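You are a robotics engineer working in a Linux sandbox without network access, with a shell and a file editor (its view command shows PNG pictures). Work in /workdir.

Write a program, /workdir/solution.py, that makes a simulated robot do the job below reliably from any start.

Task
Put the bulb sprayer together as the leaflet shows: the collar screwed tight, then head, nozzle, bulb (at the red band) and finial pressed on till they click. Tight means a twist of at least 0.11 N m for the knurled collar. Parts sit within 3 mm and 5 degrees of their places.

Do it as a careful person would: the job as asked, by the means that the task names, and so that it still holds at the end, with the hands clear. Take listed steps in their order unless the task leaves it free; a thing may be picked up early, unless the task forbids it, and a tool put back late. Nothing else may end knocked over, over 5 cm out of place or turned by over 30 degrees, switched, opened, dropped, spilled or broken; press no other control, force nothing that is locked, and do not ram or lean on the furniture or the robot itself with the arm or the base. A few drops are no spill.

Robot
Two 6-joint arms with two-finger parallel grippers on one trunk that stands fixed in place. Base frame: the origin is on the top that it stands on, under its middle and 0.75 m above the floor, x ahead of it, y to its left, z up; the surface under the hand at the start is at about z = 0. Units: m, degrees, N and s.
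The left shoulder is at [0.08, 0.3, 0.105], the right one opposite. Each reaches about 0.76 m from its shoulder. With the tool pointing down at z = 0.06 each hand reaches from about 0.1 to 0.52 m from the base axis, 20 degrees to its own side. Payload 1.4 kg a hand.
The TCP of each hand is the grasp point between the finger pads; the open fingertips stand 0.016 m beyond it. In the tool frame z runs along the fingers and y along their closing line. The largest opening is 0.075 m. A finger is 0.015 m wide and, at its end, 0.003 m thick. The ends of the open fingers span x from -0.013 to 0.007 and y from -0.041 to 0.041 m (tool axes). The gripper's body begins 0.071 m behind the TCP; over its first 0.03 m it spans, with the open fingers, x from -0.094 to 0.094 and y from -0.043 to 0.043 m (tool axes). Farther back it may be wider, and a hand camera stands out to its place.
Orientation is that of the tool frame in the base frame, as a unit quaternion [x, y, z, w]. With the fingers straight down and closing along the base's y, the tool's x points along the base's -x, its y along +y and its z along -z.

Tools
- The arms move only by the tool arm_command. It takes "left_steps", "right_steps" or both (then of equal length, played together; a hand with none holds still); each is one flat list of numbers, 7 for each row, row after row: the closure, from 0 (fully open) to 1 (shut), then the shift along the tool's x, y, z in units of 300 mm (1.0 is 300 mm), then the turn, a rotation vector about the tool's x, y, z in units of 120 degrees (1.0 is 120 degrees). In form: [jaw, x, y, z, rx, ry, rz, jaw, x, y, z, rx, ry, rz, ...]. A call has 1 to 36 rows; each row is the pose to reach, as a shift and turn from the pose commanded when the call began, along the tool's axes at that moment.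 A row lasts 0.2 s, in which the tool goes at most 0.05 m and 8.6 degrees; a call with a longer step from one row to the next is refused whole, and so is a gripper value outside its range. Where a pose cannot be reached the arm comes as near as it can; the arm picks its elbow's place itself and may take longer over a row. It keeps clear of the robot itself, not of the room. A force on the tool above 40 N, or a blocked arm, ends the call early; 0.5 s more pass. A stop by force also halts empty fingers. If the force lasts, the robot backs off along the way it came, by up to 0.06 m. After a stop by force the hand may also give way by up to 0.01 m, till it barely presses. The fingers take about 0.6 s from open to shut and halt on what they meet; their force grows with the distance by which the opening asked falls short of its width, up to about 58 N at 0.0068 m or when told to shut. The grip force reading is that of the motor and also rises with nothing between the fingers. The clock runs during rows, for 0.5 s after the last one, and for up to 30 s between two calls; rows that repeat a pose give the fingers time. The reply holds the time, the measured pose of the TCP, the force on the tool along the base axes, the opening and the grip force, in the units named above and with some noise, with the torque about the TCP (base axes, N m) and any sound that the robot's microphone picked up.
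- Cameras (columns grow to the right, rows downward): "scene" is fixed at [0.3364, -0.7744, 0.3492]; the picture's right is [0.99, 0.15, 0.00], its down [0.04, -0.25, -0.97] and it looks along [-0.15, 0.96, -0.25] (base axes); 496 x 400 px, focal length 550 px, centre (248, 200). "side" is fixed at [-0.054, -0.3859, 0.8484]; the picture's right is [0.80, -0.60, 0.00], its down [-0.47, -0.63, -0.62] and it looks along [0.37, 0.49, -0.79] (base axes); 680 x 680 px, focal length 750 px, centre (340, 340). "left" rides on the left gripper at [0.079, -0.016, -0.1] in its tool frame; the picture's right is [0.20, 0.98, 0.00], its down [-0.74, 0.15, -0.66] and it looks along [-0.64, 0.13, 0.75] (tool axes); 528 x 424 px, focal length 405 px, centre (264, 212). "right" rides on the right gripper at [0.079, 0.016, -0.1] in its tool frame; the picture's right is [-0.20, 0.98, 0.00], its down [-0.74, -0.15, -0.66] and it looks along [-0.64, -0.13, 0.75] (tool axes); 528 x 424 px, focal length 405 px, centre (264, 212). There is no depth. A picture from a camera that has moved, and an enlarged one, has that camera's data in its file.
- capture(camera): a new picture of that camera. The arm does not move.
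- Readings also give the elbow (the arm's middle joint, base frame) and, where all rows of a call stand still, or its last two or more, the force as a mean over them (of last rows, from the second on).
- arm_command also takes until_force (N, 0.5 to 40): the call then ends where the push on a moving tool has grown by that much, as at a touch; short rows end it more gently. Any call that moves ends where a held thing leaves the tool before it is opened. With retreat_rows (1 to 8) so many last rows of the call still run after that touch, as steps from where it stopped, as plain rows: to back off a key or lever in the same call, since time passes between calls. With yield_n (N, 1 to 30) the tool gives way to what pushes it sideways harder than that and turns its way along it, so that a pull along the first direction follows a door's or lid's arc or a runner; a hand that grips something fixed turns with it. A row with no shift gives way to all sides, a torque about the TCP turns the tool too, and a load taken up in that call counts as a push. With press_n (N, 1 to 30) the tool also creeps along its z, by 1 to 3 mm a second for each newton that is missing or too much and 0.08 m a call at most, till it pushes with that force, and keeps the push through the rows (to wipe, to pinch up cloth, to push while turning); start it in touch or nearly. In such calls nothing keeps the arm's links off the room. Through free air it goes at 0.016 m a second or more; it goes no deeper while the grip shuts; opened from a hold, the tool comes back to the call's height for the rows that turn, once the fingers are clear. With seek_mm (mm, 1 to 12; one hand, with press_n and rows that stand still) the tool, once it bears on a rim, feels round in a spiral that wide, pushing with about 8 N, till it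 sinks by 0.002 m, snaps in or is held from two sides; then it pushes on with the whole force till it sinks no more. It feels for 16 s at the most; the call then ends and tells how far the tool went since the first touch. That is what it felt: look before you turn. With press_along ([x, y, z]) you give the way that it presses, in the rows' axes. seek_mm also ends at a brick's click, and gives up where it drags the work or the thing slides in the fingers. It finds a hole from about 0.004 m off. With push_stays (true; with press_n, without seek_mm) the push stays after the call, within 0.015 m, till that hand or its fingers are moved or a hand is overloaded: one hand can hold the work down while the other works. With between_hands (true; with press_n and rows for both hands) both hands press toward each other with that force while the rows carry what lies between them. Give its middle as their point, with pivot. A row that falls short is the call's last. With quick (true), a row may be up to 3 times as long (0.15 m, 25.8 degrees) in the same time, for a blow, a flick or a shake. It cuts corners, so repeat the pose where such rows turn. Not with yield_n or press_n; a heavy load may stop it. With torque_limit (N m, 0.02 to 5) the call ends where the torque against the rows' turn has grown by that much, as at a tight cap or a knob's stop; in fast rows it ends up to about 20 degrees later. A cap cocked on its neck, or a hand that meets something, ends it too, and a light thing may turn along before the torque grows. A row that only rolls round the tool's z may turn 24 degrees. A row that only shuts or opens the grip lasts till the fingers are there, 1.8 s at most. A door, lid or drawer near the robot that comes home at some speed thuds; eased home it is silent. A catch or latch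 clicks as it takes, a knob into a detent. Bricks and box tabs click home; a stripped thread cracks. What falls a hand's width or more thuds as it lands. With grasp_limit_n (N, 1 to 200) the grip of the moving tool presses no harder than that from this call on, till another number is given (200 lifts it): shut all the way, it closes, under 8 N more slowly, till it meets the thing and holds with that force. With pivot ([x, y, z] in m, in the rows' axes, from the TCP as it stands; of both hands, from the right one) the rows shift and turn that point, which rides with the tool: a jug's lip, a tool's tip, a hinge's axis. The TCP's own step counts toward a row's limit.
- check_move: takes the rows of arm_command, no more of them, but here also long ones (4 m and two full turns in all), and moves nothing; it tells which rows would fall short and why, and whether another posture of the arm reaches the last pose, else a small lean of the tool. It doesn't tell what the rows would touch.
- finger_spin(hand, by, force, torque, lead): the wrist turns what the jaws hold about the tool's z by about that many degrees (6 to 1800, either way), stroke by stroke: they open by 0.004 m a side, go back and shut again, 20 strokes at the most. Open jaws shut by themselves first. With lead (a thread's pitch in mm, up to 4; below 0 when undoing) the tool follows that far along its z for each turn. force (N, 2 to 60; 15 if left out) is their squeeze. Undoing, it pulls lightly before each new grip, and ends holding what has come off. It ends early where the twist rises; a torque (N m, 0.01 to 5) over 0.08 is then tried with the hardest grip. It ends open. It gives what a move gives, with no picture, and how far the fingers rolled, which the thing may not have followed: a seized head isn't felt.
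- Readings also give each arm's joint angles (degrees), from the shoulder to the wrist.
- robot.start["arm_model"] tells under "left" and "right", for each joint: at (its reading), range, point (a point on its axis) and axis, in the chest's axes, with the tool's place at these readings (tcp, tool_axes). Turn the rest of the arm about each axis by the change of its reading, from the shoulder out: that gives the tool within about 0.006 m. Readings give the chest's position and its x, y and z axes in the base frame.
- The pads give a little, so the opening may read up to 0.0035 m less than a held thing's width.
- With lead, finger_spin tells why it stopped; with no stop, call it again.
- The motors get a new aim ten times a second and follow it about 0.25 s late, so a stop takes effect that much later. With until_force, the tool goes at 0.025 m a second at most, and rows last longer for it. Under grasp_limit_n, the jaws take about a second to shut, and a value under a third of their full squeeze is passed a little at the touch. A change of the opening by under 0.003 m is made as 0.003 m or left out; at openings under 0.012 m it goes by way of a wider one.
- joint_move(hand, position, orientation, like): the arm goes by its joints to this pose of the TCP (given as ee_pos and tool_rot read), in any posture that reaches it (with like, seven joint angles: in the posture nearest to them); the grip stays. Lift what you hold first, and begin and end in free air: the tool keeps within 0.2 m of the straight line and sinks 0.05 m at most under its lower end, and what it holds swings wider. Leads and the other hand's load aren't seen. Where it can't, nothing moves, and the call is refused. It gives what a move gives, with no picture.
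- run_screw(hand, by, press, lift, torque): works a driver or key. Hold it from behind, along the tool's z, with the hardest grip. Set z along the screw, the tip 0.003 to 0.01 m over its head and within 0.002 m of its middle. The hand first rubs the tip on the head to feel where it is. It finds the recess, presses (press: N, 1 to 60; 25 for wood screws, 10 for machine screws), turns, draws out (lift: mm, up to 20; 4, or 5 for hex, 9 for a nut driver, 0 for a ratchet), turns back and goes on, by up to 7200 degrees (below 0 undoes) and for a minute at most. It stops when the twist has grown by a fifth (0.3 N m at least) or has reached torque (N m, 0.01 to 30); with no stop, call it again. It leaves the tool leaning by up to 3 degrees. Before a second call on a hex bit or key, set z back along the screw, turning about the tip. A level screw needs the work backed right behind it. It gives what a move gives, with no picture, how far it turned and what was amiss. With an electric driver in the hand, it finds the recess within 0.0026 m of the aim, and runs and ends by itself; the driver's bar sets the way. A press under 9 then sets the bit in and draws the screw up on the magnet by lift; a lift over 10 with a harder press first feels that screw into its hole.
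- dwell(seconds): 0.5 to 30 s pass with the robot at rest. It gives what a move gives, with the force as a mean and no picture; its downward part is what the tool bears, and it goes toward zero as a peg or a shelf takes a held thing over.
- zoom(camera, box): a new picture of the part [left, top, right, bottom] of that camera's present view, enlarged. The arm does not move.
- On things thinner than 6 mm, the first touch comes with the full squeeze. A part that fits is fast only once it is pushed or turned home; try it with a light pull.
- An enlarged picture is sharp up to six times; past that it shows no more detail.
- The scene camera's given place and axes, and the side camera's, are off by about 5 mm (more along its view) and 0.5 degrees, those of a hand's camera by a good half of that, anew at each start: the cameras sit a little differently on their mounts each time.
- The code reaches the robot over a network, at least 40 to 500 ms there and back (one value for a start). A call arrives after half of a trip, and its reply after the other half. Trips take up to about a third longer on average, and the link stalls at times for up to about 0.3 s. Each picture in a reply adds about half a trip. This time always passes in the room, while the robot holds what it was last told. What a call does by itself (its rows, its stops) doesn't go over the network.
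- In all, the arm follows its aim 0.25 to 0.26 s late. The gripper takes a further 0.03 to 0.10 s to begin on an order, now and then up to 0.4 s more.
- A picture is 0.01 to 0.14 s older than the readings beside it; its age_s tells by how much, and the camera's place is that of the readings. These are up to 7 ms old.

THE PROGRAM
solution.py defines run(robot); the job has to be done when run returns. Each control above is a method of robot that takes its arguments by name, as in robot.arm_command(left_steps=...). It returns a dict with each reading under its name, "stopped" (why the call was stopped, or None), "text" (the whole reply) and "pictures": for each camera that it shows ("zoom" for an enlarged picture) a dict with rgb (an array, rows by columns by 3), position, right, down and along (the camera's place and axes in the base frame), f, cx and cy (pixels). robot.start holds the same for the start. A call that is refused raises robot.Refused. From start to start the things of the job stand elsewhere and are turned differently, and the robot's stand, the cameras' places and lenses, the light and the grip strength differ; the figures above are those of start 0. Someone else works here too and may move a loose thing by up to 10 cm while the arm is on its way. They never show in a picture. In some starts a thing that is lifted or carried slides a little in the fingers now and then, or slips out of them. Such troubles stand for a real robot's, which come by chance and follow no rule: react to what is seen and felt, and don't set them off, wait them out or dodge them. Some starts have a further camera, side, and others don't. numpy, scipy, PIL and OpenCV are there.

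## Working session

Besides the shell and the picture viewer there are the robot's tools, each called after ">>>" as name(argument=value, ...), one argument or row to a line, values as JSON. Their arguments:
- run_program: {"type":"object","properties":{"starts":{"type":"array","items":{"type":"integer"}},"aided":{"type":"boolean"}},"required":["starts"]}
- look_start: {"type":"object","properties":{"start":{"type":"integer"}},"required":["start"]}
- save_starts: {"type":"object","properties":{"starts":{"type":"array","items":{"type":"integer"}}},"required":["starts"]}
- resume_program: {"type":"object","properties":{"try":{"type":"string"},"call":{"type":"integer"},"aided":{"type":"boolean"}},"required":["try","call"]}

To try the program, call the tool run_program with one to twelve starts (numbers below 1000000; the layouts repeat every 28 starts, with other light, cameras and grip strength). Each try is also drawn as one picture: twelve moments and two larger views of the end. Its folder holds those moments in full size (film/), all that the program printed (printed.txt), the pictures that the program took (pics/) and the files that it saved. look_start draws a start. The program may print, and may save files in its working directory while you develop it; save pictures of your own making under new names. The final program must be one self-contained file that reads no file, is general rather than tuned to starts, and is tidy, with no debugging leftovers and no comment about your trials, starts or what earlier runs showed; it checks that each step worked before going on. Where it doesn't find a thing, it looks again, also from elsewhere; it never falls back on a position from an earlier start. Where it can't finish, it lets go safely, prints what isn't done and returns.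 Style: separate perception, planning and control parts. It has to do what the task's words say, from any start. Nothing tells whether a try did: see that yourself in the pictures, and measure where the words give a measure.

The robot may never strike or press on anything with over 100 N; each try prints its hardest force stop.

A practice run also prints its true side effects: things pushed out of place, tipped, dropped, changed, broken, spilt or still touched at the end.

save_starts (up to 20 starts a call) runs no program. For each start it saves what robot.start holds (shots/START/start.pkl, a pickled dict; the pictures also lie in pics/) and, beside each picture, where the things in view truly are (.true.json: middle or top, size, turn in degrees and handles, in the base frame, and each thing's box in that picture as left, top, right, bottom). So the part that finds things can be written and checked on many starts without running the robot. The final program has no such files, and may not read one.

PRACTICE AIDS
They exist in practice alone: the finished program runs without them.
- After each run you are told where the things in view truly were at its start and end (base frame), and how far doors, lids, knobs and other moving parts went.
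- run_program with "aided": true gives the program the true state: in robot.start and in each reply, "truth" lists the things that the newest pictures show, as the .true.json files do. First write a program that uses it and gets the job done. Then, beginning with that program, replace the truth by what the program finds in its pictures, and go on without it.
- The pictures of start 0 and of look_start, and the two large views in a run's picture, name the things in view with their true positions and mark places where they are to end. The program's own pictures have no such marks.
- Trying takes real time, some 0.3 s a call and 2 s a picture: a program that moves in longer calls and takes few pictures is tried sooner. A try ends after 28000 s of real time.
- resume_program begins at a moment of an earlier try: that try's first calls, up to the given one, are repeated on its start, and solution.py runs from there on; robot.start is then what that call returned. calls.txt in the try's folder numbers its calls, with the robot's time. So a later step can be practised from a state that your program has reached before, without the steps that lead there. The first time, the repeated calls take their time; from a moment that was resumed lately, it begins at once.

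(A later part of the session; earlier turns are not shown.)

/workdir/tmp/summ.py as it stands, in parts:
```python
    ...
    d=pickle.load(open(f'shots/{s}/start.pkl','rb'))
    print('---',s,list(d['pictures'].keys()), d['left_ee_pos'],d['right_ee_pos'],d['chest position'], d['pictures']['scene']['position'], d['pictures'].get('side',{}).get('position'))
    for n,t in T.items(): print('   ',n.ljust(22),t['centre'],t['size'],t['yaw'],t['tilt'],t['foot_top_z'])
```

>>> run_program(
  starts=[2],
  aided=true,
)

```text
start 2: the program ran to its end; ended at 3 s after 8 calls; force stops 0; side effects: none; picture: runs/003_start2/film.png
truly, at the start (base frame, m): cut glass flacon middle [0.329, -0.016, 0.048], turned 141.0 degrees; fluted neck ring middle [0.163, 0.199, 0.014], turned -91.0 degrees; dip tube middle [0.308, 0.22, 0.052], turned -90.0 degrees; knurled collar middle [0.33, 0.136, 0.017], turned -45.0 degrees; spray head middle [0.161, -0.144, 0.017], turned -14.0 degrees; spray nozzle middle [0.218, -0.211, 0.023], turned 166.0 degrees; netted bulb middle [0.328, -0.184, 0.029], turned 92.0 degrees; enamel finial middle [0.126, 0.243, 0.013], turned -157.0 degrees; sprayer leaflet middle [0.525, -0.048, 0.133], turned -93.0 degrees; sprayer kit board middle [0.263, 0.0, 0.036], turned -90.0 degrees
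truly, at the end (base frame, m): cut glass flacon middle [0.329, -0.016, 0.048], turned 141.0 degrees; fluted neck ring middle [0.163, 0.199, 0.014], turned -91.0 degrees; dip tube middle [0.308, 0.22, 0.052], turned -90.0 degrees; knurled collar middle [0.33, 0.136, 0.017], turned -45.0 degrees; spray head middle [0.161, -0.144, 0.017], turned -14.0 degrees; spray nozzle middle [0.218, -0.211, 0.023], turned 166.0 degrees; netted bulb middle [0.328, -0.184, 0.029], turned 92.0 degrees; enamel finial middle [0.126, 0.243, 0.013], turned -157.0 degrees; sprayer leaflet middle [0.525, -0.048, 0.133], turned -93.0 degrees; sprayer kit board middle [0.263, 0.0, 0.036], turned -90.0 degrees
<class 'list'>
[{'name': 'cut glass flacon', 'centre': [0.329, -0.016, 0.048], 'size': [0.072, 0.068, 0.078], 'yaw': 141.0, 'tilt': 0, 'foot_top_z': [0.009, 0.087]}, {'name': 'fluted neck ring', 'centre': [0.163, 0.199, 0.014], 'size': [0.034, 0.034, 0.01], 'yaw': -91.0, 'tilt': 0, 'foot_top_z': [0.009, 0.019]}, {'name': 'dip tube', 'centre': [0.308, 0.22, 0.052], 'size': [0.018, 0.018, 0.08], 'yaw': -90.0, 'tilt': 0, 'foot_top_z': [0.012, 0.092]}, {'name': 'knurled collar', 'centre': [0.33, 0.136, 0.017], 'size': [0.028, 0.028, 0.016], 'yaw': -45.0, 'tilt': 0, 'foot_top_z': [0.009, 0.025]}, {'name': 'spray head', 'centre': [0.161, -0.144, 0.017], 'size': [0.038, 0.018, 0.038], 'yaw': -14.0, 'tilt': 101, 'foot_top_z': [0.005, 0.03]}, {'name': 'spray nozzle', 'centre': [0.218, -0.211, 0.023], 'size': [0.013, 0.013, 0.034], 'yaw': 166.0, 'tilt': 90, 'foot_top_z': [0.017, 0.03]}, {'name': 'netted bulb', 'centre': [0.328, -0.184, 0.029], 'size': [0.034, 0.034, 0.083], 'yaw': 92.0, 'tilt': 90, 'foot_top_z': [0.012, 0.046]}, {'name': 'enamel finial', 'centre': [0.126, 0.243, 0.013], 'size': [0.017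, 0.017, 0.026], 'yaw': -157.0, 'tilt': 180, 'foot_top_z': [0.0, 0.026]}, {'name': 'sprayer leaflet', 'centre': [0.525, -0.048, 0.133], 'size': [0.42, 0.193, 0.265], 'yaw': -93.0, 'tilt': 0, 'foot_top_z': [0.0, 0.265]}, {'name': 'sprayer kit board', 'centre': [0.263, 0.0, 0.036], 'size': [0.56, 0.23, 0.072], 'yaw': -90.0, 'tilt': 0, 'foot_top_z': [0.0, 0.072]}]
leaf_a (680, 680, 3) 1761.3 642.2 604.4 None 1.0415966510772705
1.89 times; it has an f, cx and cy of its own dict_keys(['stopped', 'text', '1.89 times; it has an f, cx and cy of its own', 'truth', 'pictures'])
leaf_b (680, 680, 3) 3962.8 1445.0 1020.0 None 1.1284589767456055
leaf_c (680, 680, 3) 3337.1 715.8 1145.3 None 1.0728135108947754
leaf_d (680, 680, 3) 3962.8 1190.0 510.0 None 1.0573797225952148
leaf_e (680, 680, 3) 3962.8 595.0 722.5 None 1.2353692054748535
flacon (680, 680, 3) 5611.1 752.2 300.9 None 1.2946193218231201
bulb (680, 680, 3) 5611.1 150.4 661.9 None 1.2884182929992676
head (680, 680, 3) 5611.1 -361.1 300.9 None 1.2033398151397705
```

```bash
cd /workdir; ls -R runs/003_start2; cat runs/003_start2/calls.txt; cat > tmp/mm.py <<'E'
import sys
from PIL import Image
# usage: mm.py out cols size files...
out,cols,size=sys.argv[1],int(sys.argv[2]),int(sys.argv[3]); fs=sys.argv[4:]
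ims=[Image.open(f).convert('RGB') for f in fs]
ims=[im.resize((size,int(size*im.size[1]/im.size[0])),Image.LANCZOS) for im in ims]
h=max(i.size[1] for i in ims)
M=Image.new('RGB',(cols*size,h*((len(ims)+cols-1)//cols)))
for n,im in enumerate(ims): M.paste(im,((n%cols)*size,(n//cols)*h))
M.save(out)
E
d=runs/003_start2; python3 tmp/mm.py tmp/a.png 3 600 $(find $d -name 'leaf_[a-e].png' | sort) $(find $d -name 'flacon.png' -o -name bulb.png -o -name head.png)
```

```text
runs/003_start2:
bulb.png
calls.txt
film
film.png
flacon.png
head.png
leaf_a.png
leaf_b.png
leaf_c.png
leaf_d.png
leaf_e.png
pics
printed.txt
solution.py

runs/003_start2/film:
00_0s.png
01_0s.png
02_0s.png
03_0s.png
04_0s.png
05_0s.png
06_3s.png
07_3s.png
08_3s.png
09_3s.png
10_3s.png
11_3s.png

runs/003_start2/pics:
000_left.json
000_left.png
000_right.json
000_right.png
000_scene.json
000_scene.png
000_side.json
000_side.png
001_zoom.json
001_zoom.png
002_zoom.json
002_zoom.png
003_zoom.json
003_zoom.png
004_zoom.json
004_zoom.png
005_zoom.json
005_zoom.png
006_zoom.json
006_zoom.png
007_zoom.json
007_zoom.png
008_zoom.json
008_zoom.png
1 0.1 s zoom
2 0.5 s zoom
3 0.8 s zoom
4 1.2 s zoom
5 1.5 s zoom
6 1.9 s zoom
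7 2.3 s zoom
8 2.6 s zoom
```

View /workdir/tmp/a.png

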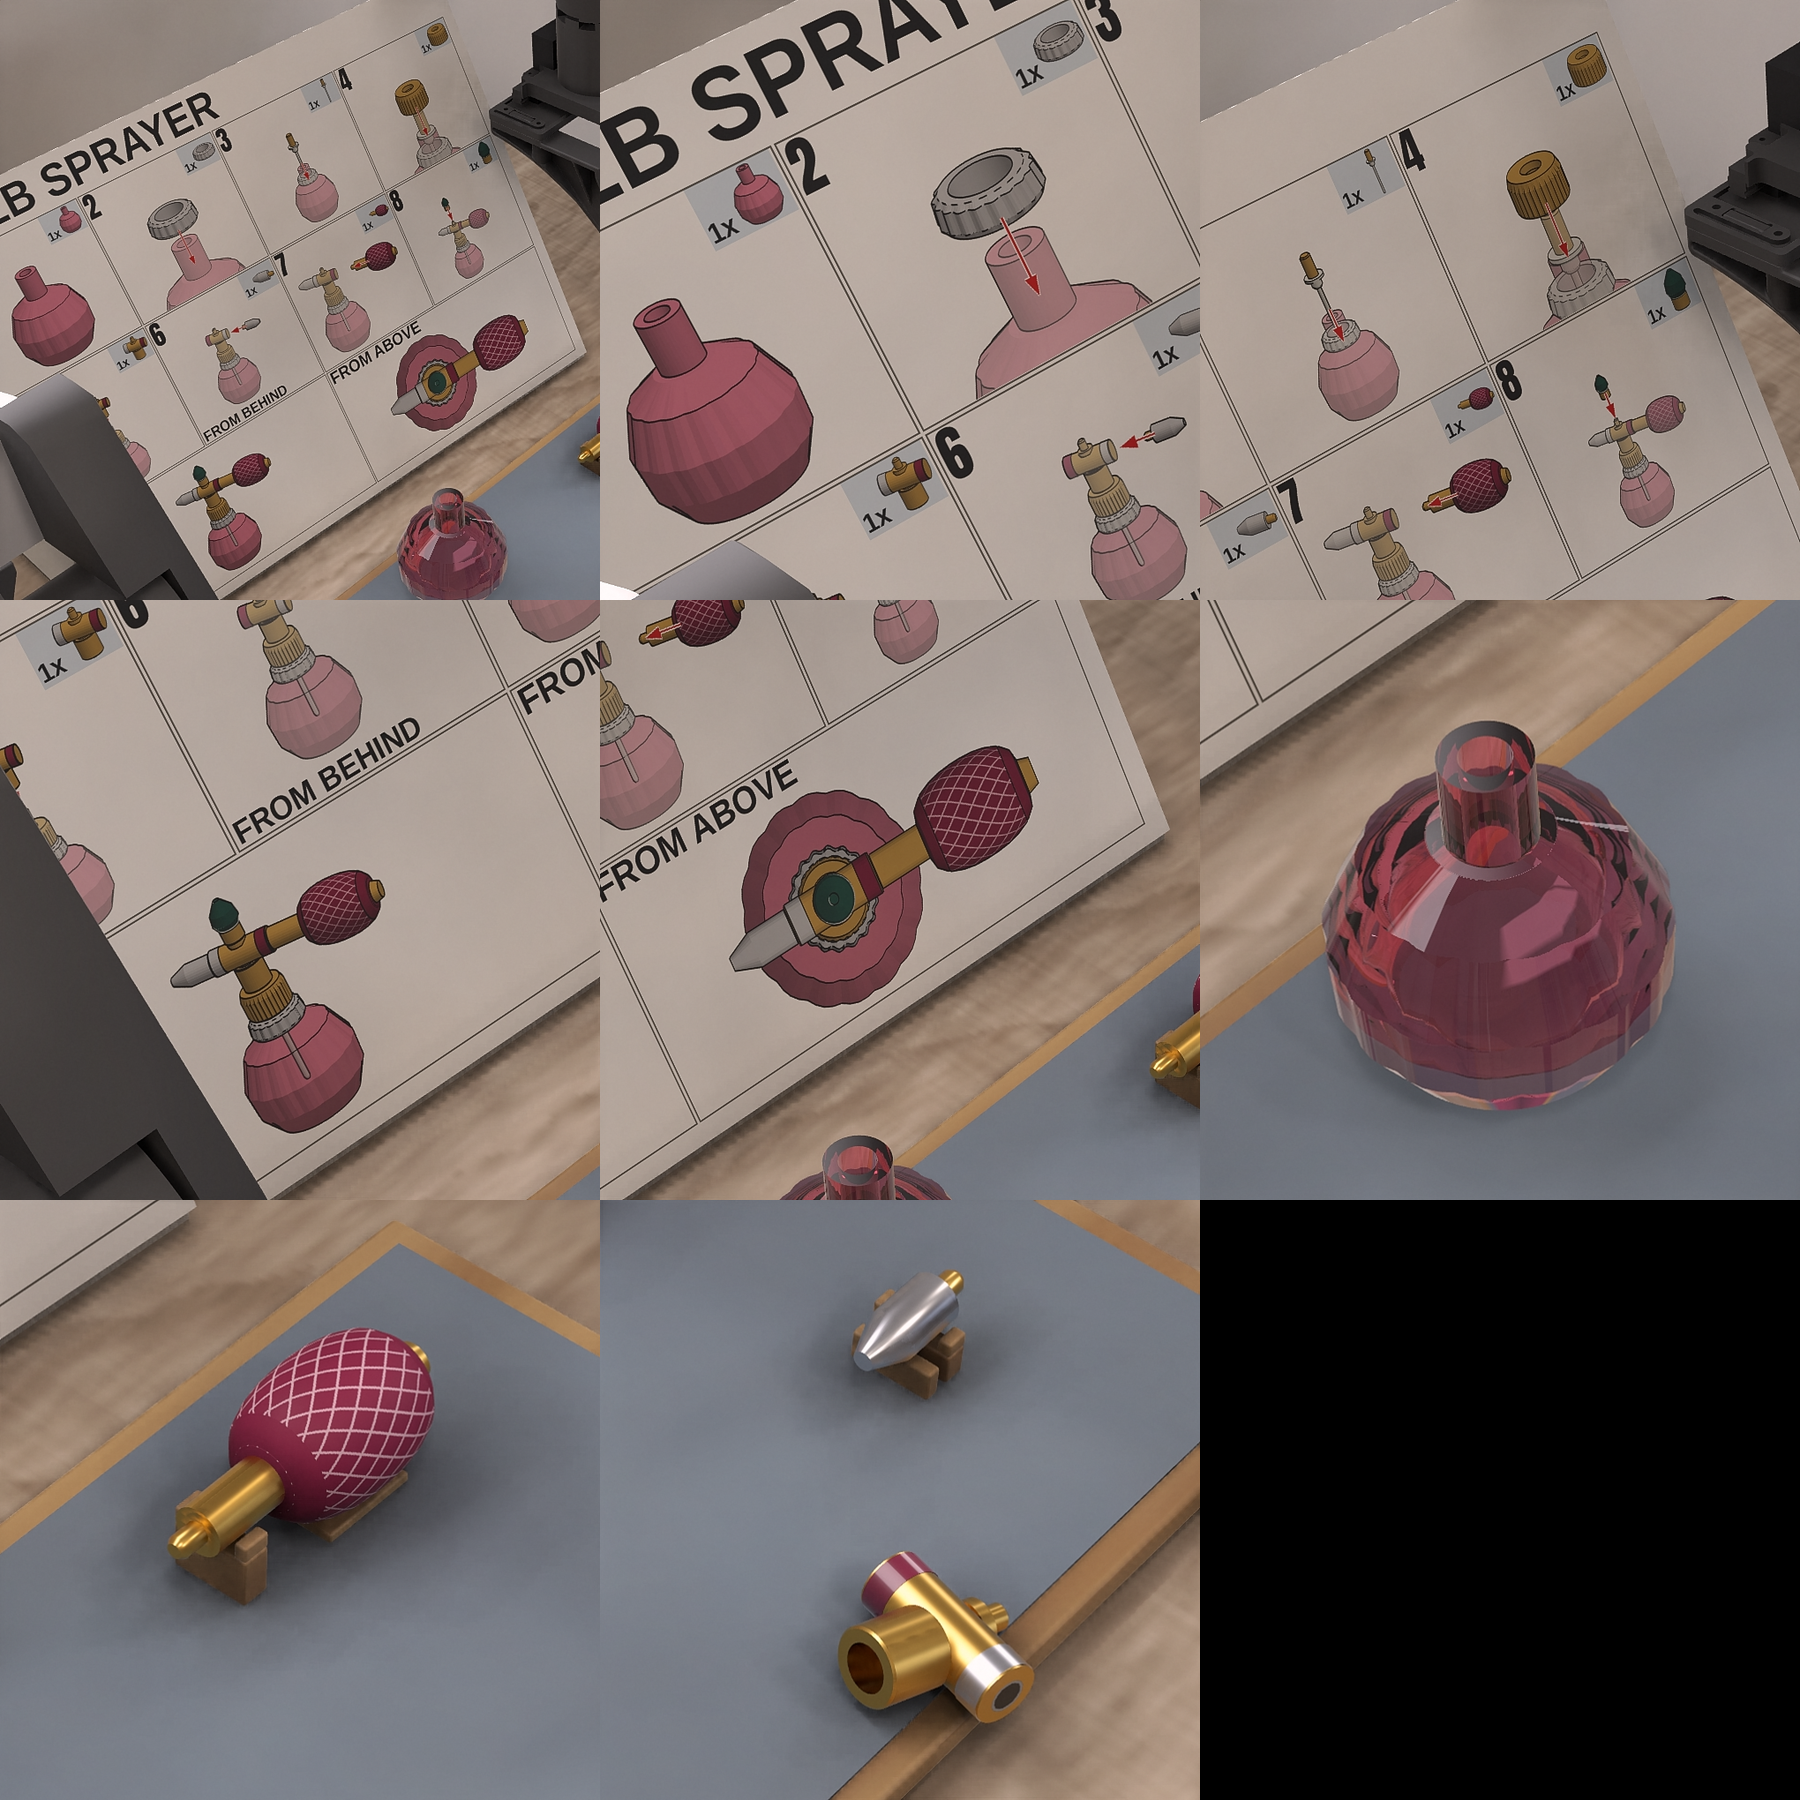

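```bash
cd /workdir; cat > solution.py <<'E'
import numpy as np, time
from PIL import Image
def proj(p,X):
    d=np.array(X)-p['position']
    return p['cx']+p['f']*d@p['right']/(d@p['along']), p['cy']+p['f']*d@p['down']/(d@p['along'])
def run(robot):
    tr = robot.start.get('truth')
    for cam in ['scene','side']:
      p=robot.start['pictures'][cam]
      if p['position'][2]>0.6: continue
      H,W=p['rgb'].shape[:2]
      for t in tr:
        if 'sprayer' in t['name']: continue
        u,v=proj(p,t['centre'])
        k=5 if ('flacon' in t['name'] or 'dip' in t['name']) else 6
        if not(0<u<W and 0<v<H): continue
        l=min(max(u-W/k/2,0),W-W/k); tp=min(max(v-H/k/2,0),H-H/k)
        r=robot.zoom(camera=cam,box=[int(l),int(tp),int(l+W/k),int(tp+H/k)])
        Image.fromarray(r['pictures']['zoom']['rgb']).save('z_'+cam+'_'+t['name'].replace(' ','_')+'.png')
E
```

```text
(no output)
```

>>> run_program(
  starts=[4,0],
  aided=true,
)

```text
start 4: the program ran to its end; ended at 6 s after 8 calls; force stops 0; side effects: none; picture: runs/004_start4/film.png
truly, at the start (base frame, m): cut glass flacon middle [0.366, 0.026, 0.048], turned -152.0 degrees; fluted neck ring middle [0.267, 0.254, 0.014], turned 124.0 degrees; dip tube middle [0.358, 0.27, 0.052], turned -90.0 degrees; knurled collar middle [0.368, 0.18, 0.017], turned -90.0 degrees; spray head middle [0.179, -0.078, 0.011], turned 160.0 degrees; spray nozzle middle [0.268, -0.161, 0.023], turned 166.0 degrees; netted bulb middle [0.378, -0.134, 0.029], turned 92.0 degrees; enamel finial middle [0.205, 0.224, 0.017], turned -42.0 degrees; sprayer leaflet middle [0.558, 0.119, 0.133], turned -86.0 degrees; sprayer kit board middle [0.313, 0.05, 0.036], turned -90.0 degrees
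truly, at the end (base frame, m): cut glass flacon middle [0.366, 0.026, 0.048], turned -152.0 degrees; fluted neck ring middle [0.267, 0.254, 0.014], turned 124.0 degrees; dip tube middle [0.358, 0.27, 0.052], turned -90.0 degrees; knurled collar middle [0.368, 0.18, 0.017], turned -90.0 degrees; spray head middle [0.179, -0.078, 0.011], turned 160.0 degrees; spray nozzle middle [0.268, -0.161, 0.023], turned 166.0 degrees; netted bulb middle [0.378, -0.134, 0.029], turned 92.0 degrees; enamel finial middle [0.205, 0.224, 0.017], turned -42.0 degrees; sprayer leaflet middle [0.558, 0.119, 0.133], turned -86.0 degrees; sprayer kit board middle [0.313, 0.05, 0.036], turned -90.0 degrees

start 0: the program ran to its end; ended at 2 s after 8 calls; force stops 0; side effects: none; picture: runs/004_start0/film.png
truly, at the start (base frame, m): cut glass flacon middle [0.268, 0.074, 0.048], turned -116.0 degrees; fluted neck ring middle [0.282, 0.304, 0.013], turned -62.0 degrees; dip tube middle [0.306, 0.242, 0.052], turned -89.0 degrees; knurled collar middle [0.318, 0.152, 0.017], turned -89.0 degrees; spray head middle [0.263, -0.111, 0.017], turned 100.0 degrees; spray nozzle middle [0.225, -0.191, 0.023], turned 167.0 degrees; netted bulb middle [0.335, -0.161, 0.029], turned 93.0 degrees; enamel finial middle [0.18, 0.274, 0.017], turned -1.0 degrees; sprayer leaflet middle [0.523, -0.052, 0.133], turned -88.0 degrees; sprayer kit board middle [0.266, 0.021, 0.036], turned -89.0 degrees
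truly, at the end (base frame, m): cut glass flacon middle [0.268, 0.074, 0.048], turned -116.0 degrees; fluted neck ring middle [0.282, 0.304, 0.013], turned -62.0 degrees; dip tube middle [0.306, 0.242, 0.052], turned -89.0 degrees; knurled collar middle [0.318, 0.152, 0.017], turned -89.0 degrees; spray head middle [0.263, -0.111, 0.017], turned 100.0 degrees; spray nozzle middle [0.225, -0.191, 0.023], turned 167.0 degrees; netted bulb middle [0.335, -0.161, 0.029], turned 93.0 degrees; enamel finial middle [0.18, 0.274, 0.017], turned -1.0 degrees; sprayer leaflet middle [0.523, -0.052, 0.133], turned -88.0 degrees; sprayer kit board middle [0.266, 0.021, 0.036], turned -89.0 degrees
```

```bash
cd /workdir; python3 tmp/mm.py tmp/a.png 4 490 runs/004_start4/z_*.png runs/004_start0/z_*.png
```

```text
(no output)
```

View /workdir/tmp/a.png

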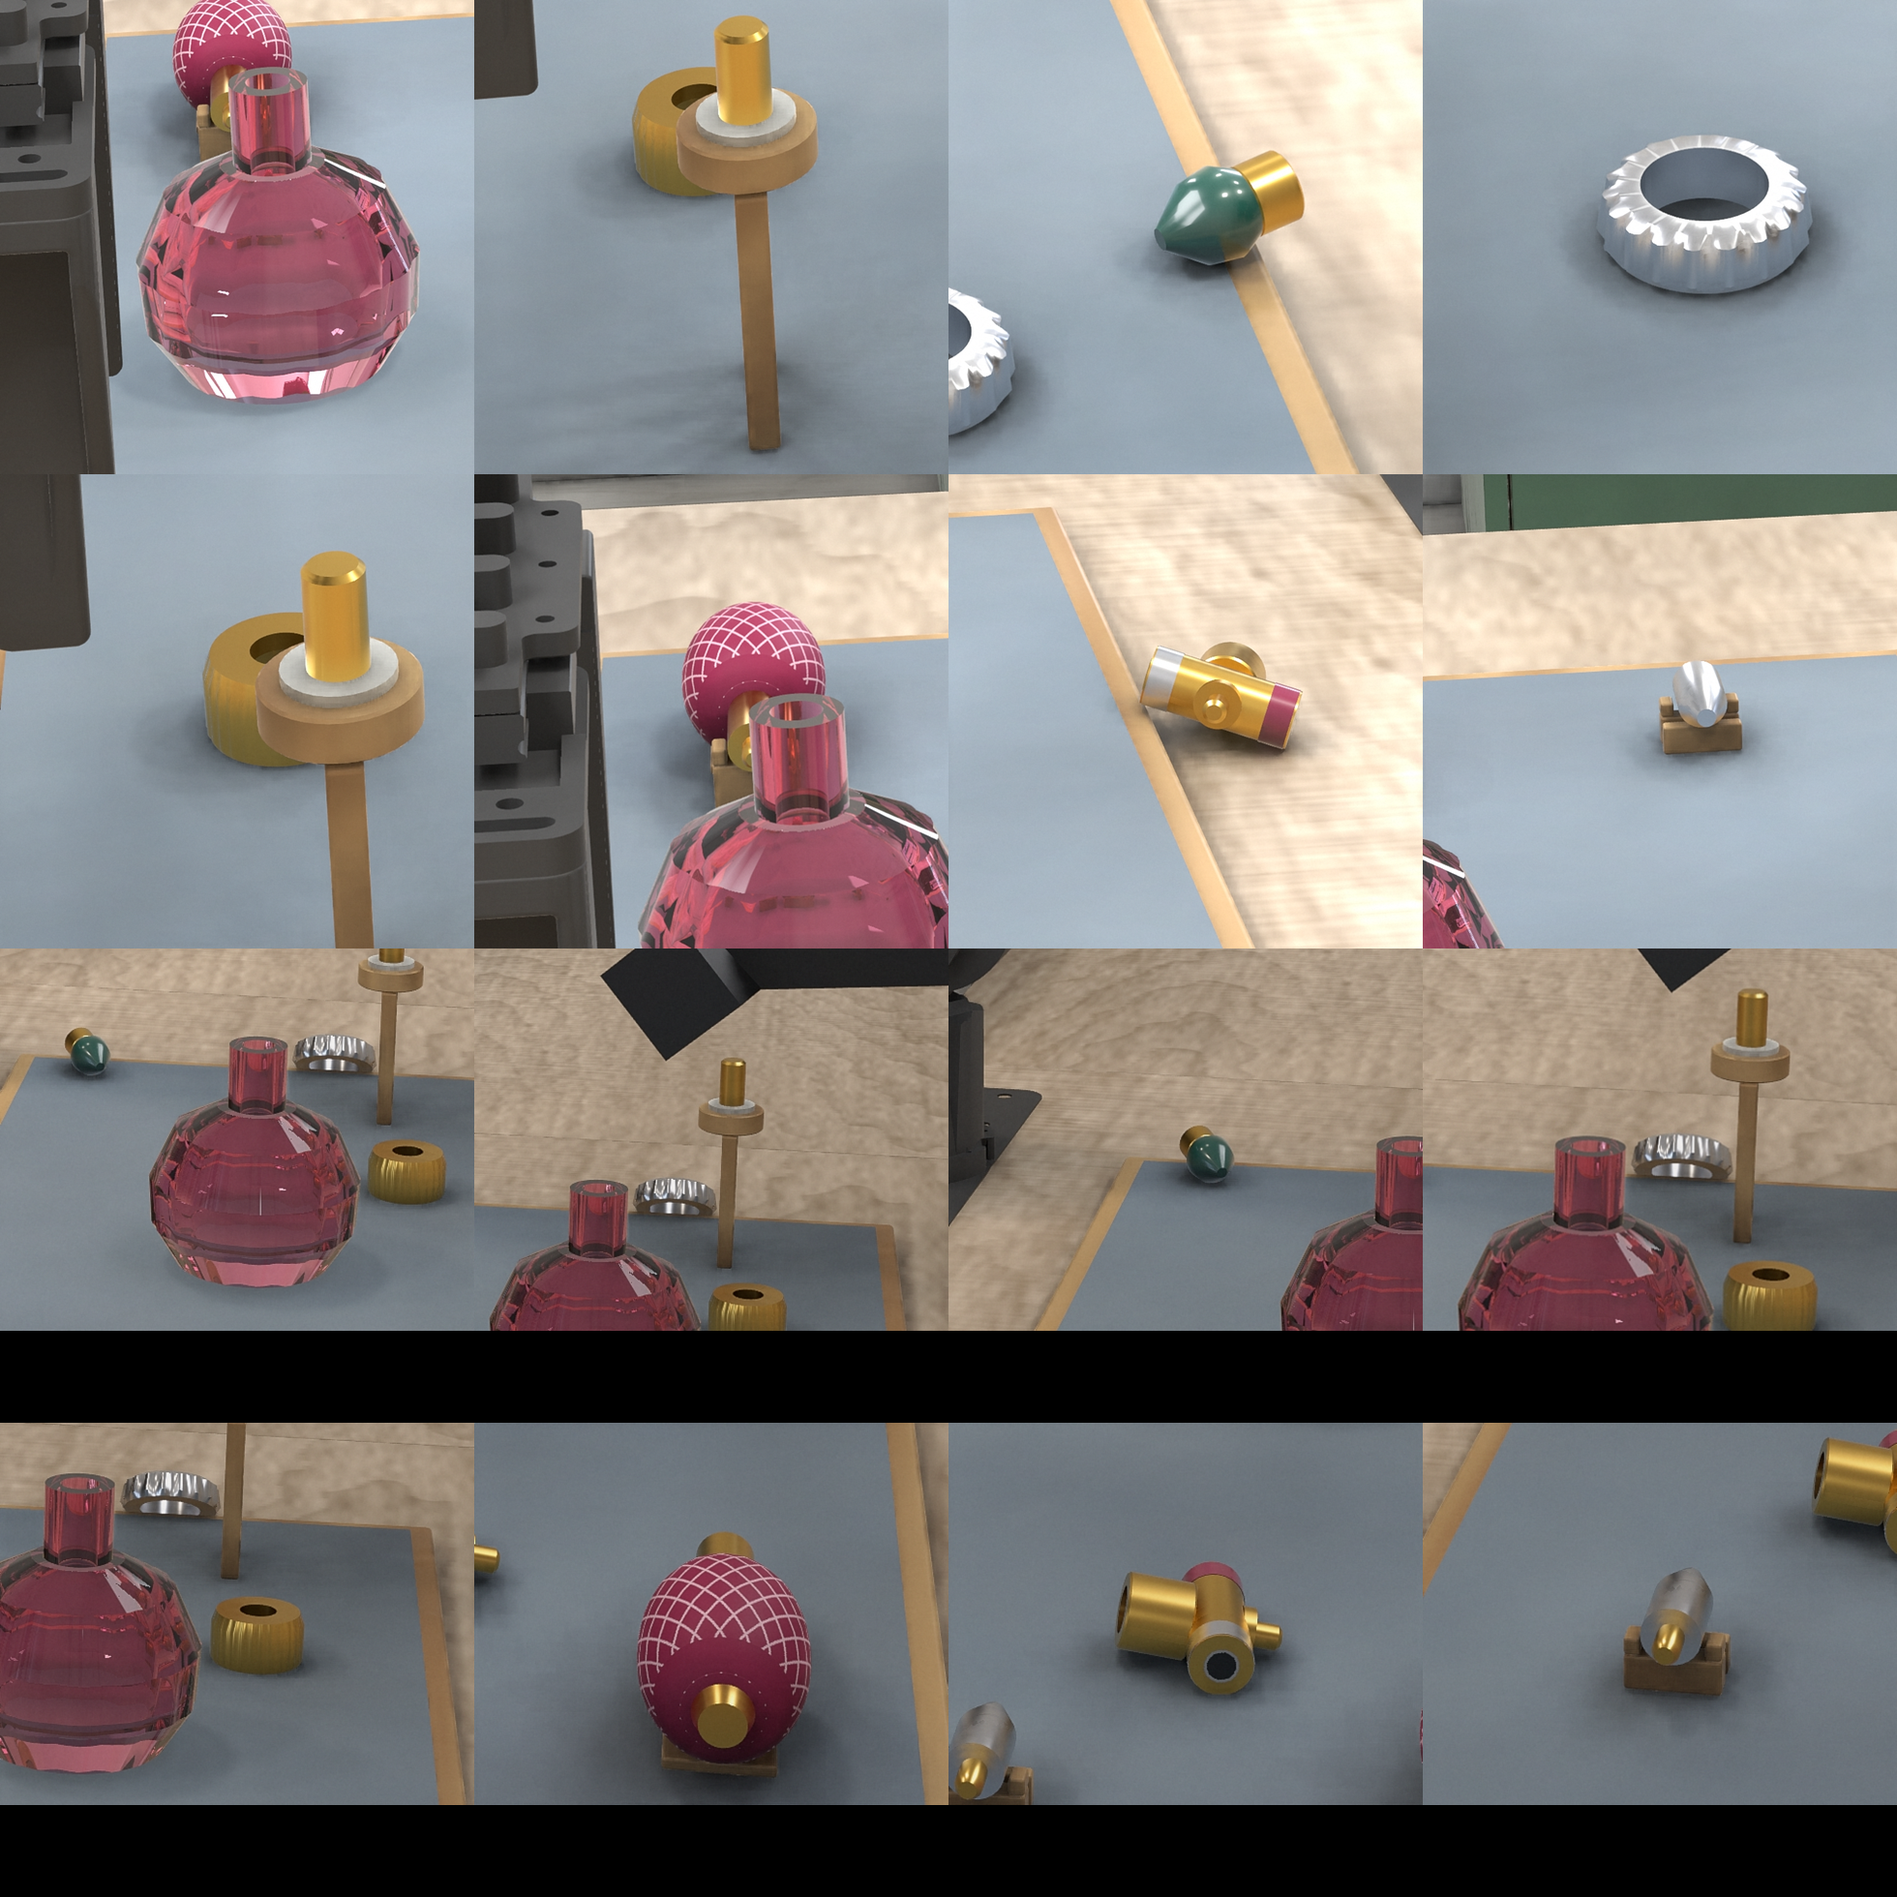

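```bash
cd /workdir; mkdir -p dev; cat > dev/base0.py <<'E'
import numpy as np, time, pickle
from scipy.spatial.transform import Rotation as Rot
np.set_printoptions(precision=4,suppress=True,linewidth=150)
def unit(v): v=np.asarray(v,float); return v/np.linalg.norm(v)
def frame(z,x):
    z=unit(z); x=np.asarray(x,float); x=unit(x-z*(x@z)); return np.c_[x,np.cross(z,x),z]
class Bot:
    def __init__(s,robot):
        s.r=robot; s.st=dict(robot.start); s.log=[]; s.jaw={'left':0,'right':0}
    def pose(s,h): return np.array(s.st[h+'_ee_pos']),Rot.from_quat(s.st[h+'_tool_rot']).as_matrix()
    def take(s,r):
        s.st.update({k:v for k,v in r.items() if k!='pictures'}); return r
    def rel(s,h,dp,rv,n=None,hold=0,**kw):
        n=n or max(1,int(np.ceil(max(np.linalg.norm(dp)/0.03,np.degrees(np.linalg.norm(rv))/7))))
        rows=[]
        for i in list(range(1,n+1))+[n]*hold:
            rows+=[s.jaw[h]]+list(dp*i/n/0.3)+list(np.degrees(rv)*i/n/120)
        return s.take(s.r.arm_command(**{h+'_steps':[float(x) for x in rows]},**kw))
    def goto(s,h,p,R,**kw):
        p0,R0=s.pose(h)
        return s.rel(h,R0.T@(np.array(p)-p0),Rot.from_matrix(R0.T@R).as_rotvec(),**kw)
    def snap(s,cam,tag=''):
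        r=s.r.capture(camera=cam); p=r['pictures'][cam]
        s.log.append(dict(tag=tag,cam=cam,pic=p,st={k:v for k,v in s.st.items() if k not in('pictures','text')}))
        return r
    def save(s): pickle.dump(s.log,open('log.pkl','wb'))
E
cat dev/base0.py > solution.py; cat >> solution.py <<'E'
def run(robot):
    b=Bot(robot)
    t=time.time()
    r=b.goto('left',[0.36,0.28,0.25],frame([0,0,-1],[-1,0,0]))
    print(time.time()-t,r['text'],list(r['pictures'].keys()), list(r.keys()))
    t=time.time()
    r=b.snap('left'); print(time.time()-t,r['text'],list(r.keys()))
    for p,z,x in [([0.25,0.25,0.2],[0,-0.3,-1],[0,1,0]),([0.27,0.15,0.2],[0,0,-1],[0,1,0]),([0.2,0.15,0.22],[0,0,-1],[-1,0,0])]:
        t=time.time()
        R=frame(z,x)
        r=b.goto('left',p,R); print('T',time.time()-t,r['time_s'],r['stopped'],list(r['pictures'].keys()))
        for k in range(4):
            p1,R1=b.pose('left'); print((p1-p)*1000,np.degrees(Rot.from_matrix(R1@R.T).as_rotvec()),r['left_ft_force'],r['left_joint angles'])
            if k<3: r=b.goto('left',p,R)
        b.snap('left')
    b.snap('side'); b.snap('scene')
    r=robot.check_move(left_steps=[0,0,0,-0.5,0,0,0, 0,0,0,-0.5,0,0.7,0]); print(r['text'])
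    r=robot.dwell(seconds=1); print(r['text'])
    b.save()
    import os; print(os.getcwd(), os.listdir('.'), os.cpu_count())
E
```

```text
(no output)
```

>>> run_program(
  starts=[0],
)

```text
start 0: the program ran to its end; ended at 16 s after 21 calls; force stops 0; side effects: none; picture: runs/005_start0/film.png
truly, at the start (base frame, m): cut glass flacon middle [0.268, 0.074, 0.048], turned -116.0 degrees; fluted neck ring middle [0.282, 0.304, 0.013], turned -62.0 degrees; dip tube middle [0.306, 0.242, 0.052], turned -89.0 degrees; knurled collar middle [0.318, 0.152, 0.017], turned -89.0 degrees; spray head middle [0.263, -0.111, 0.017], turned 100.0 degrees; spray nozzle middle [0.225, -0.191, 0.023], turned 167.0 degrees; netted bulb middle [0.335, -0.161, 0.029], turned 93.0 degrees; enamel finial middle [0.18, 0.274, 0.017], turned -1.0 degrees; sprayer leaflet middle [0.523, -0.052, 0.133], turned -88.0 degrees; sprayer kit board middle [0.266, 0.021, 0.036], turned -89.0 degrees
truly, at the end (base frame, m): cut glass flacon middle [0.268, 0.074, 0.048], turned -116.0 degrees; fluted neck ring middle [0.282, 0.304, 0.013], turned -62.0 degrees; dip tube middle [0.306, 0.242, 0.052], turned -89.0 degrees; knurled collar middle [0.318, 0.152, 0.017], turned -89.0 degrees; spray head middle [0.263, -0.111, 0.017], turned 100.0 degrees; spray nozzle middle [0.225, -0.191, 0.023], turned 167.0 degrees; netted bulb middle [0.335, -0.161, 0.029], turned 93.0 degrees; enamel finial middle [0.18, 0.274, 0.017], turned -1.0 degrees; sprayer kit board middle [0.266, 0.021, 0.036], turned -89.0 degrees; sprayer leaflet middle [0.523, -0.052, 0.133], turned -88.0 degrees
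st axes', 'pictures']
0.6913454532623291 taken ['stopped', 'text', 'taken', 'pictures']
T 1.717900037765503 3.9 None []
[33.5 11.  -6.8] [ 3.3602  2.5471 21.2817] [0.8, -0.5, -1.3] [10.4, -7.5, 0.0, 94.7, 87.4, 78.0, -57.5]
[28.6  9.5 -6.9] [ 2.5992  2.143  18.5246] [3.9, 0.1, 2.2] [10.5, -8.7, 0.0, 95.7, 87.7, 77.1, -60.1]
[24.   7.6 -7.5] [ 2.4135  1.4858 15.721 ] [2.3, -0.5, 0.9] [11.3, -10.1, 0.0, 97.0, 87.6, 76.9, -62.2]
[20.1  5.2 -8.5] [ 1.8737  1.3726 13.2694] [-1.0, 1.9, -3.1] [11.8, -11.0, 0.0, 97.9, 87.7, 76.3, -64.1]
T 0.990781307220459 7.6 None []
[-0.2 51.8 -6.5] [-7.9506 -0.649   5.7601] [-3.6, 1.1, -3.4] [29.3, -5.7, 0.0, 93.3, 87.7, 83.6, -54.6]
[-0.1 42.5 -7.3] [-6.7286 -0.8917  4.9451] [-3.1, 2.1, -3.5] [32.0, -4.4, 0.0, 92.4, 87.5, 85.0, -52.8]
[-0.2 37.1 -7.4] [-5.9197 -0.7298  4.7845] [-2.1, 0.9, -1.7] [33.4, -3.5, 0.0, 91.7, 87.7, 85.5, -51.7]
[-0.5 33.2 -8.3] [-5.3502 -0.8106  3.8911] [0.0, -0.6, 0.1] [34.7, -2.9, 0.0, 91.4, 87.6, 86.2, -51.2]
T 0.7085809707641602 11.2 None []
[ 58.7  28.2 -27.2] [ -2.8241  -4.4203 -72.9356] [-2.4, 2.5, -3.0] [36.1, -2.8, 0.0, 91.2, 87.6, 87.3, -36.8]
[ 52.7  24.1 -26.4] [ -2.546   -4.2434 -66.1967] [-2.2, 2.1, -3.3] [37.0, -2.7, 0.0, 90.8, 87.7, 87.9, -29.3]
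[ 46.8  22.4 -26.3] [ -2.6394  -4.1991 -59.8667] [3.3, -1.2, 2.7] [37.1, -3.1, 0.0, 91.2, 87.6, 88.0, -22.7]
[ 45.4  20.3 -25.7] [ -2.3875  -4.2976 -56.2268] [3.9, -1.9, 4.5] [37.5, -3.0, 0.0, 90.9, 87.6, 88.4, -18.7]
left hand would fall short: row 1, 2 (row 1: joint 4 at its end (1 is at the shoulder); short by 0.151 m and 0.0 degrees; no clear posture reaches the last pose from here)
time_s: 16.0
left_ee_pos: [0.2453, 0.1703, 0.1943]
left_tool_rot: [0.471, 0.881, -0.02, 0.035]
left_ft_force: [2.4, -1.3, 1.6]
left_mean force: [3.04, -0.95, 2.28]
left_ft_torque: [-0.02, 0.04, -0.03]
left_finger_gap: 0.0749
left_gripper_force: 0.2
left_joint angles: [37.5, -3.0, 0.0, 90.9, 87.6, 88.4, -18.7]
left_elbow: [0.0651, 0.2962, 0.3689]
right_ee_pos: [0.3984, -0.2976, 0.131]
right_tool_rot: [0.002, 1.0, 0.003, 0.002]
right_ft_force: [-0.5, 0.0, -0.2]
right_mean force: [-0.17, 0.14, -0.11]
right_ft_torque: [0.03, 0.0, 0.02]
right_finger_gap: 0.0749
right_gripper_force: 0.1
right_joint angles: [0.3, 24.8, 0.0, 72.9, 82.1, 89.7, 0.5]
right_elbow: [0.1911, -0.2991, 0.345]
chest position: [-0.0001, 0.0, 0.105]
chest axes: [[1.0, 0.0, 0.0], [0.0, 1.0, 0.0], [0.0, 0.0, 1.0]]
/workdir/runs/005_start0 ['.link', 'solution.py', 'printed.txt', 'pics', 'log.pkl'] 2
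```

```bash
cd /workdir; head -30 runs/005_start0/printed.txt; ls runs/005_start0/pics; python3 tmp/mm.py tmp/a.png 3 600 runs/005_start0/pics/00[1-9]_*.png runs/005_start0/pics/01[0-9]_*.png  runs/005_start0/pics/02*_*.png 2>&1 | tail -1
```

```text
0.8963706493377686 time_s: 1.0
left_ee_pos: [0.3876, 0.2926, 0.1581]
left_tool_rot: [0.001, 1.0, -0.003, 0.004]
left_ft_force: [0.9, 0.7, -1.6]
left_ft_torque: [-0.01, -0.02, -0.01]
left_finger_gap: 0.0749
left_gripper_force: 0.0
left_joint angles: [1.0, 23.0, 0.0, 69.2, 87.5, 89.7, 0.9]
left_elbow: [0.183, 0.2978, 0.3479]
left hand out of reach, approached as far as the arm can: row 2 (row 2: joint 4 at its end (1 is at the shoulder); short by 0.018 m and 0.0 degrees)
right_ee_pos: [0.3984, -0.2976, 0.131]
right_tool_rot: [0.002, 1.0, 0.003, 0.003]
right_ft_force: [-0.4, -0.4, -0.2]
right_ft_torque: [0.0, -0.02, -0.01]
right_finger_gap: 0.0749
right_gripper_force: 0.0
right_joint angles: [0.3, 24.8, 0.0, 72.9, 82.1, 89.7, 0.5]
right_elbow: [0.1911, -0.2991, 0.345]
left joints allow a turn about the tool's z of: [120.0, -120.0]
chest position: [-0.0001, 0.0, 0.105]
chest axes: [[1.0, 0.0, 0.0], [0.0, 1.0, 0.0], [0.0, 0.0, 1.0]] [] ['stopped', 'text', 'time_s', 'left_ee_pos', 'left_tool_rot', 'left_ft_force', 'left_ft_torque', 'left_finger_gap', 'left_gripper_force', 'left_joint angles', 'left_elbow', 'left hand out of reach, approached as far as the arm can', 'right_ee_pos', 'right_tool_rot', 'right_ft_force', 'right_ft_torque', 'right_finger_gap', 'right_gripper_force', 'right_joint angles', 'right_elbow', "left joints allow a turn about the tool's z of", 'chest position', 'chest axes', 'pictures']
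0.6913454532623291 taken ['stopped', 'text', 'taken', 'pictures']
T 1.717900037765503 3.9 None []
[33.5 11.  -6.8] [ 3.3602  2.5471 21.2817] [0.8, -0.5, -1.3] [10.4, -7.5, 0.0, 94.7, 87.4, 78.0, -57.5]
[28.6  9.5 -6.9] [ 2.5992  2.143  18.5246] [3.9, 0.1, 2.2] [10.5, -8.7, 0.0, 95.7, 87.7, 77.1, -60.1]
[24.   7.6 -7.5] [ 2.4135  1.4858 15.721 ] [2.3, -0.5, 0.9] [11.3, -10.1, 0.0, 97.0, 87.6, 76.9, -62.2]
[20.1  5.2 -8.5] [ 1.8737  1.3726 13.2694] [-1.0, 1.9, -3.1] [11.8, -11.0, 0.0, 97.9, 87.7, 76.3, -64.1]
T 0.990781307220459 7.6 None []
[-0.2 51.8 -6.5] [-7.9506 -0.649   5.7601] [-3.6, 1.1, -3.4] [29.3, -5.7, 0.0, 93.3, 87.7, 83.6, -54.6]
[-0.1 42.5 -7.3] [-6.7286 -0.8917  4.9451] [-3.1, 2.1, -3.5] [32.0, -4.4, 0.0, 92.4, 87.5, 85.0, -52.8]
000_left.json
000_left.png
000_right.json
000_right.png
000_scene.json
000_scene.png
000_side.json
000_side.png
002_left.json
002_left.png
008_left.json
008_left.png
013_left.json
013_left.png
019_left.json
019_left.png
020_side.json
020_side.png
021_scene.json
021_scene.png
```

```bash
cd /workdir; python3 tmp/mm.py tmp/a.png 3 600 runs/005_start0/pics/0{02,08,13,19,20,21}_*.png; cat > tmp/am.py <<'E'
import pickle,numpy as np
from scipy.spatial.transform import Rotation as Rot
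np.set_printoptions(precision=4,suppress=True,linewidth=150)
def fk(m,q):
    R=np.eye(3);t=np.zeros(3); pts=[];axs=[]
    for i in range(7):
        a=np.array(m['axis'][i]);p=np.array(m['point'][i])
        pts.append(R@p+t); axs.append(R@a)
        if not a.any(): continue
        Q=Rot.from_rotvec(a/np.linalg.norm(a)*np.radians(q[i]-m['at'][i])).as_matrix()
        t=t+R@(p-Q@p); R=R@Q
    return R@m['tcp']+t,R@np.array(m['tool_axes']).T,np.array(pts),np.array(axs)
for s in [0,1,6]:
  d=pickle.load(open(f'shots/{s}/start.pkl','rb'))
  for h in ['left','right']:
    p,R,pts,axs=fk(d['arm_model'][h],[0,0,0,90,90,90,0])
    print(s,h,p,R.ravel()); 
    if s==0: print(np.c_[pts,axs])
    pic=d['pictures'][h]; Rt=Rot.from_quat(d[h+'_tool_rot']).as_matrix()
    print('cam',Rt.T@(pic['position']-d[h+'_ee_pos']),(Rt.T@np.c_[pic['right'],pic['down'],pic['along']]).T.ravel(),pic['f'])
E
python3 tmp/am.py
```

```text
0 left [0.2809 0.3    0.0838] [-1.      0.0001 -0.      0.0001  1.      0.      0.      0.     -1.    ]
[[ 0.06    0.3    -0.0409  0.      0.     -1.    ]
 [ 0.08    0.3     0.      0.0001  1.      0.    ]
 [ 0.08    0.3     0.      0.      0.      0.    ]
 [ 0.08    0.3     0.264   0.0001  1.     -0.    ]
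 [ 0.325   0.2999  0.324   0.0001  1.     -0.    ]
 [ 0.3645  0.3     0.2501  1.     -0.0001  0.    ]
 [ 0.3249  0.3     0.2147  0.     -0.      1.    ]]
cam [ 0.079  -0.0167 -0.0999] [ 0.2025  0.9793 -0.0011 -0.7395  0.1521 -0.6558 -0.6419  0.1336  0.755 ] 405.4
0 right [ 0.281  -0.3001  0.0838] [-1.     -0.      0.0001 -0.      1.     -0.0001 -0.0001 -0.0001 -1.    ]
[[ 0.06   -0.3    -0.0409  0.      0.      1.    ]
 [ 0.08   -0.3     0.     -0.      1.      0.    ]
 [ 0.08   -0.3     0.      0.      0.      0.    ]
 [ 0.08   -0.2999  0.2641 -0.      1.      0.    ]
 [ 0.325  -0.3     0.324  -0.      1.      0.    ]
 [ 0.3645 -0.3     0.25   -1.     -0.     -0.0001]
 [ 0.325  -0.3     0.2147  0.0001 -0.0001 -1.    ]]
cam [ 0.0786  0.0172 -0.1007] [-0.2006  0.9797  0.0011 -0.7392 -0.1506 -0.6565 -0.643  -0.1325  0.7544] 405.4
1 left [0.281  0.3    0.0837] [-1.      0.      0.0001  0.0001  1.      0.     -0.0001  0.     -1.    ]
cam [ 0.0786 -0.016  -0.1   ] [ 0.2043  0.9789  0.0024 -0.7385  0.1557 -0.6561 -0.6426  0.1322  0.7546] 405.4
1 right [ 0.281  -0.3001  0.0837] [-1.      0.0001  0.      0.      1.     -0.0001  0.0001 -0.0001 -1.    ]
cam [ 0.0782  0.0161 -0.1008] [-0.2002  0.9797  0.001  -0.7378 -0.1501 -0.6581 -0.6447 -0.1325  0.7529] 405.4
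6 left [0.281  0.3    0.0837] [-1. -0.  0.  0.  1.  0. -0.  0. -1.]
cam [ 0.0789 -0.0159 -0.0995] [ 0.2044  0.9789  0.0007 -0.7368  0.1544 -0.6582 -0.6445  0.134   0.7528] 405.4
6 right [ 0.281  -0.3     0.0837] [-1.      0.0001 -0.0002  0.0002  1.     -0.      0.0002 -0.0001 -1.    ]
cam [ 0.0785  0.0156 -0.101 ] [-0.2004  0.9797 -0.0006 -0.7377 -0.1513 -0.658  -0.6447 -0.1313  0.7531] 405.4
```

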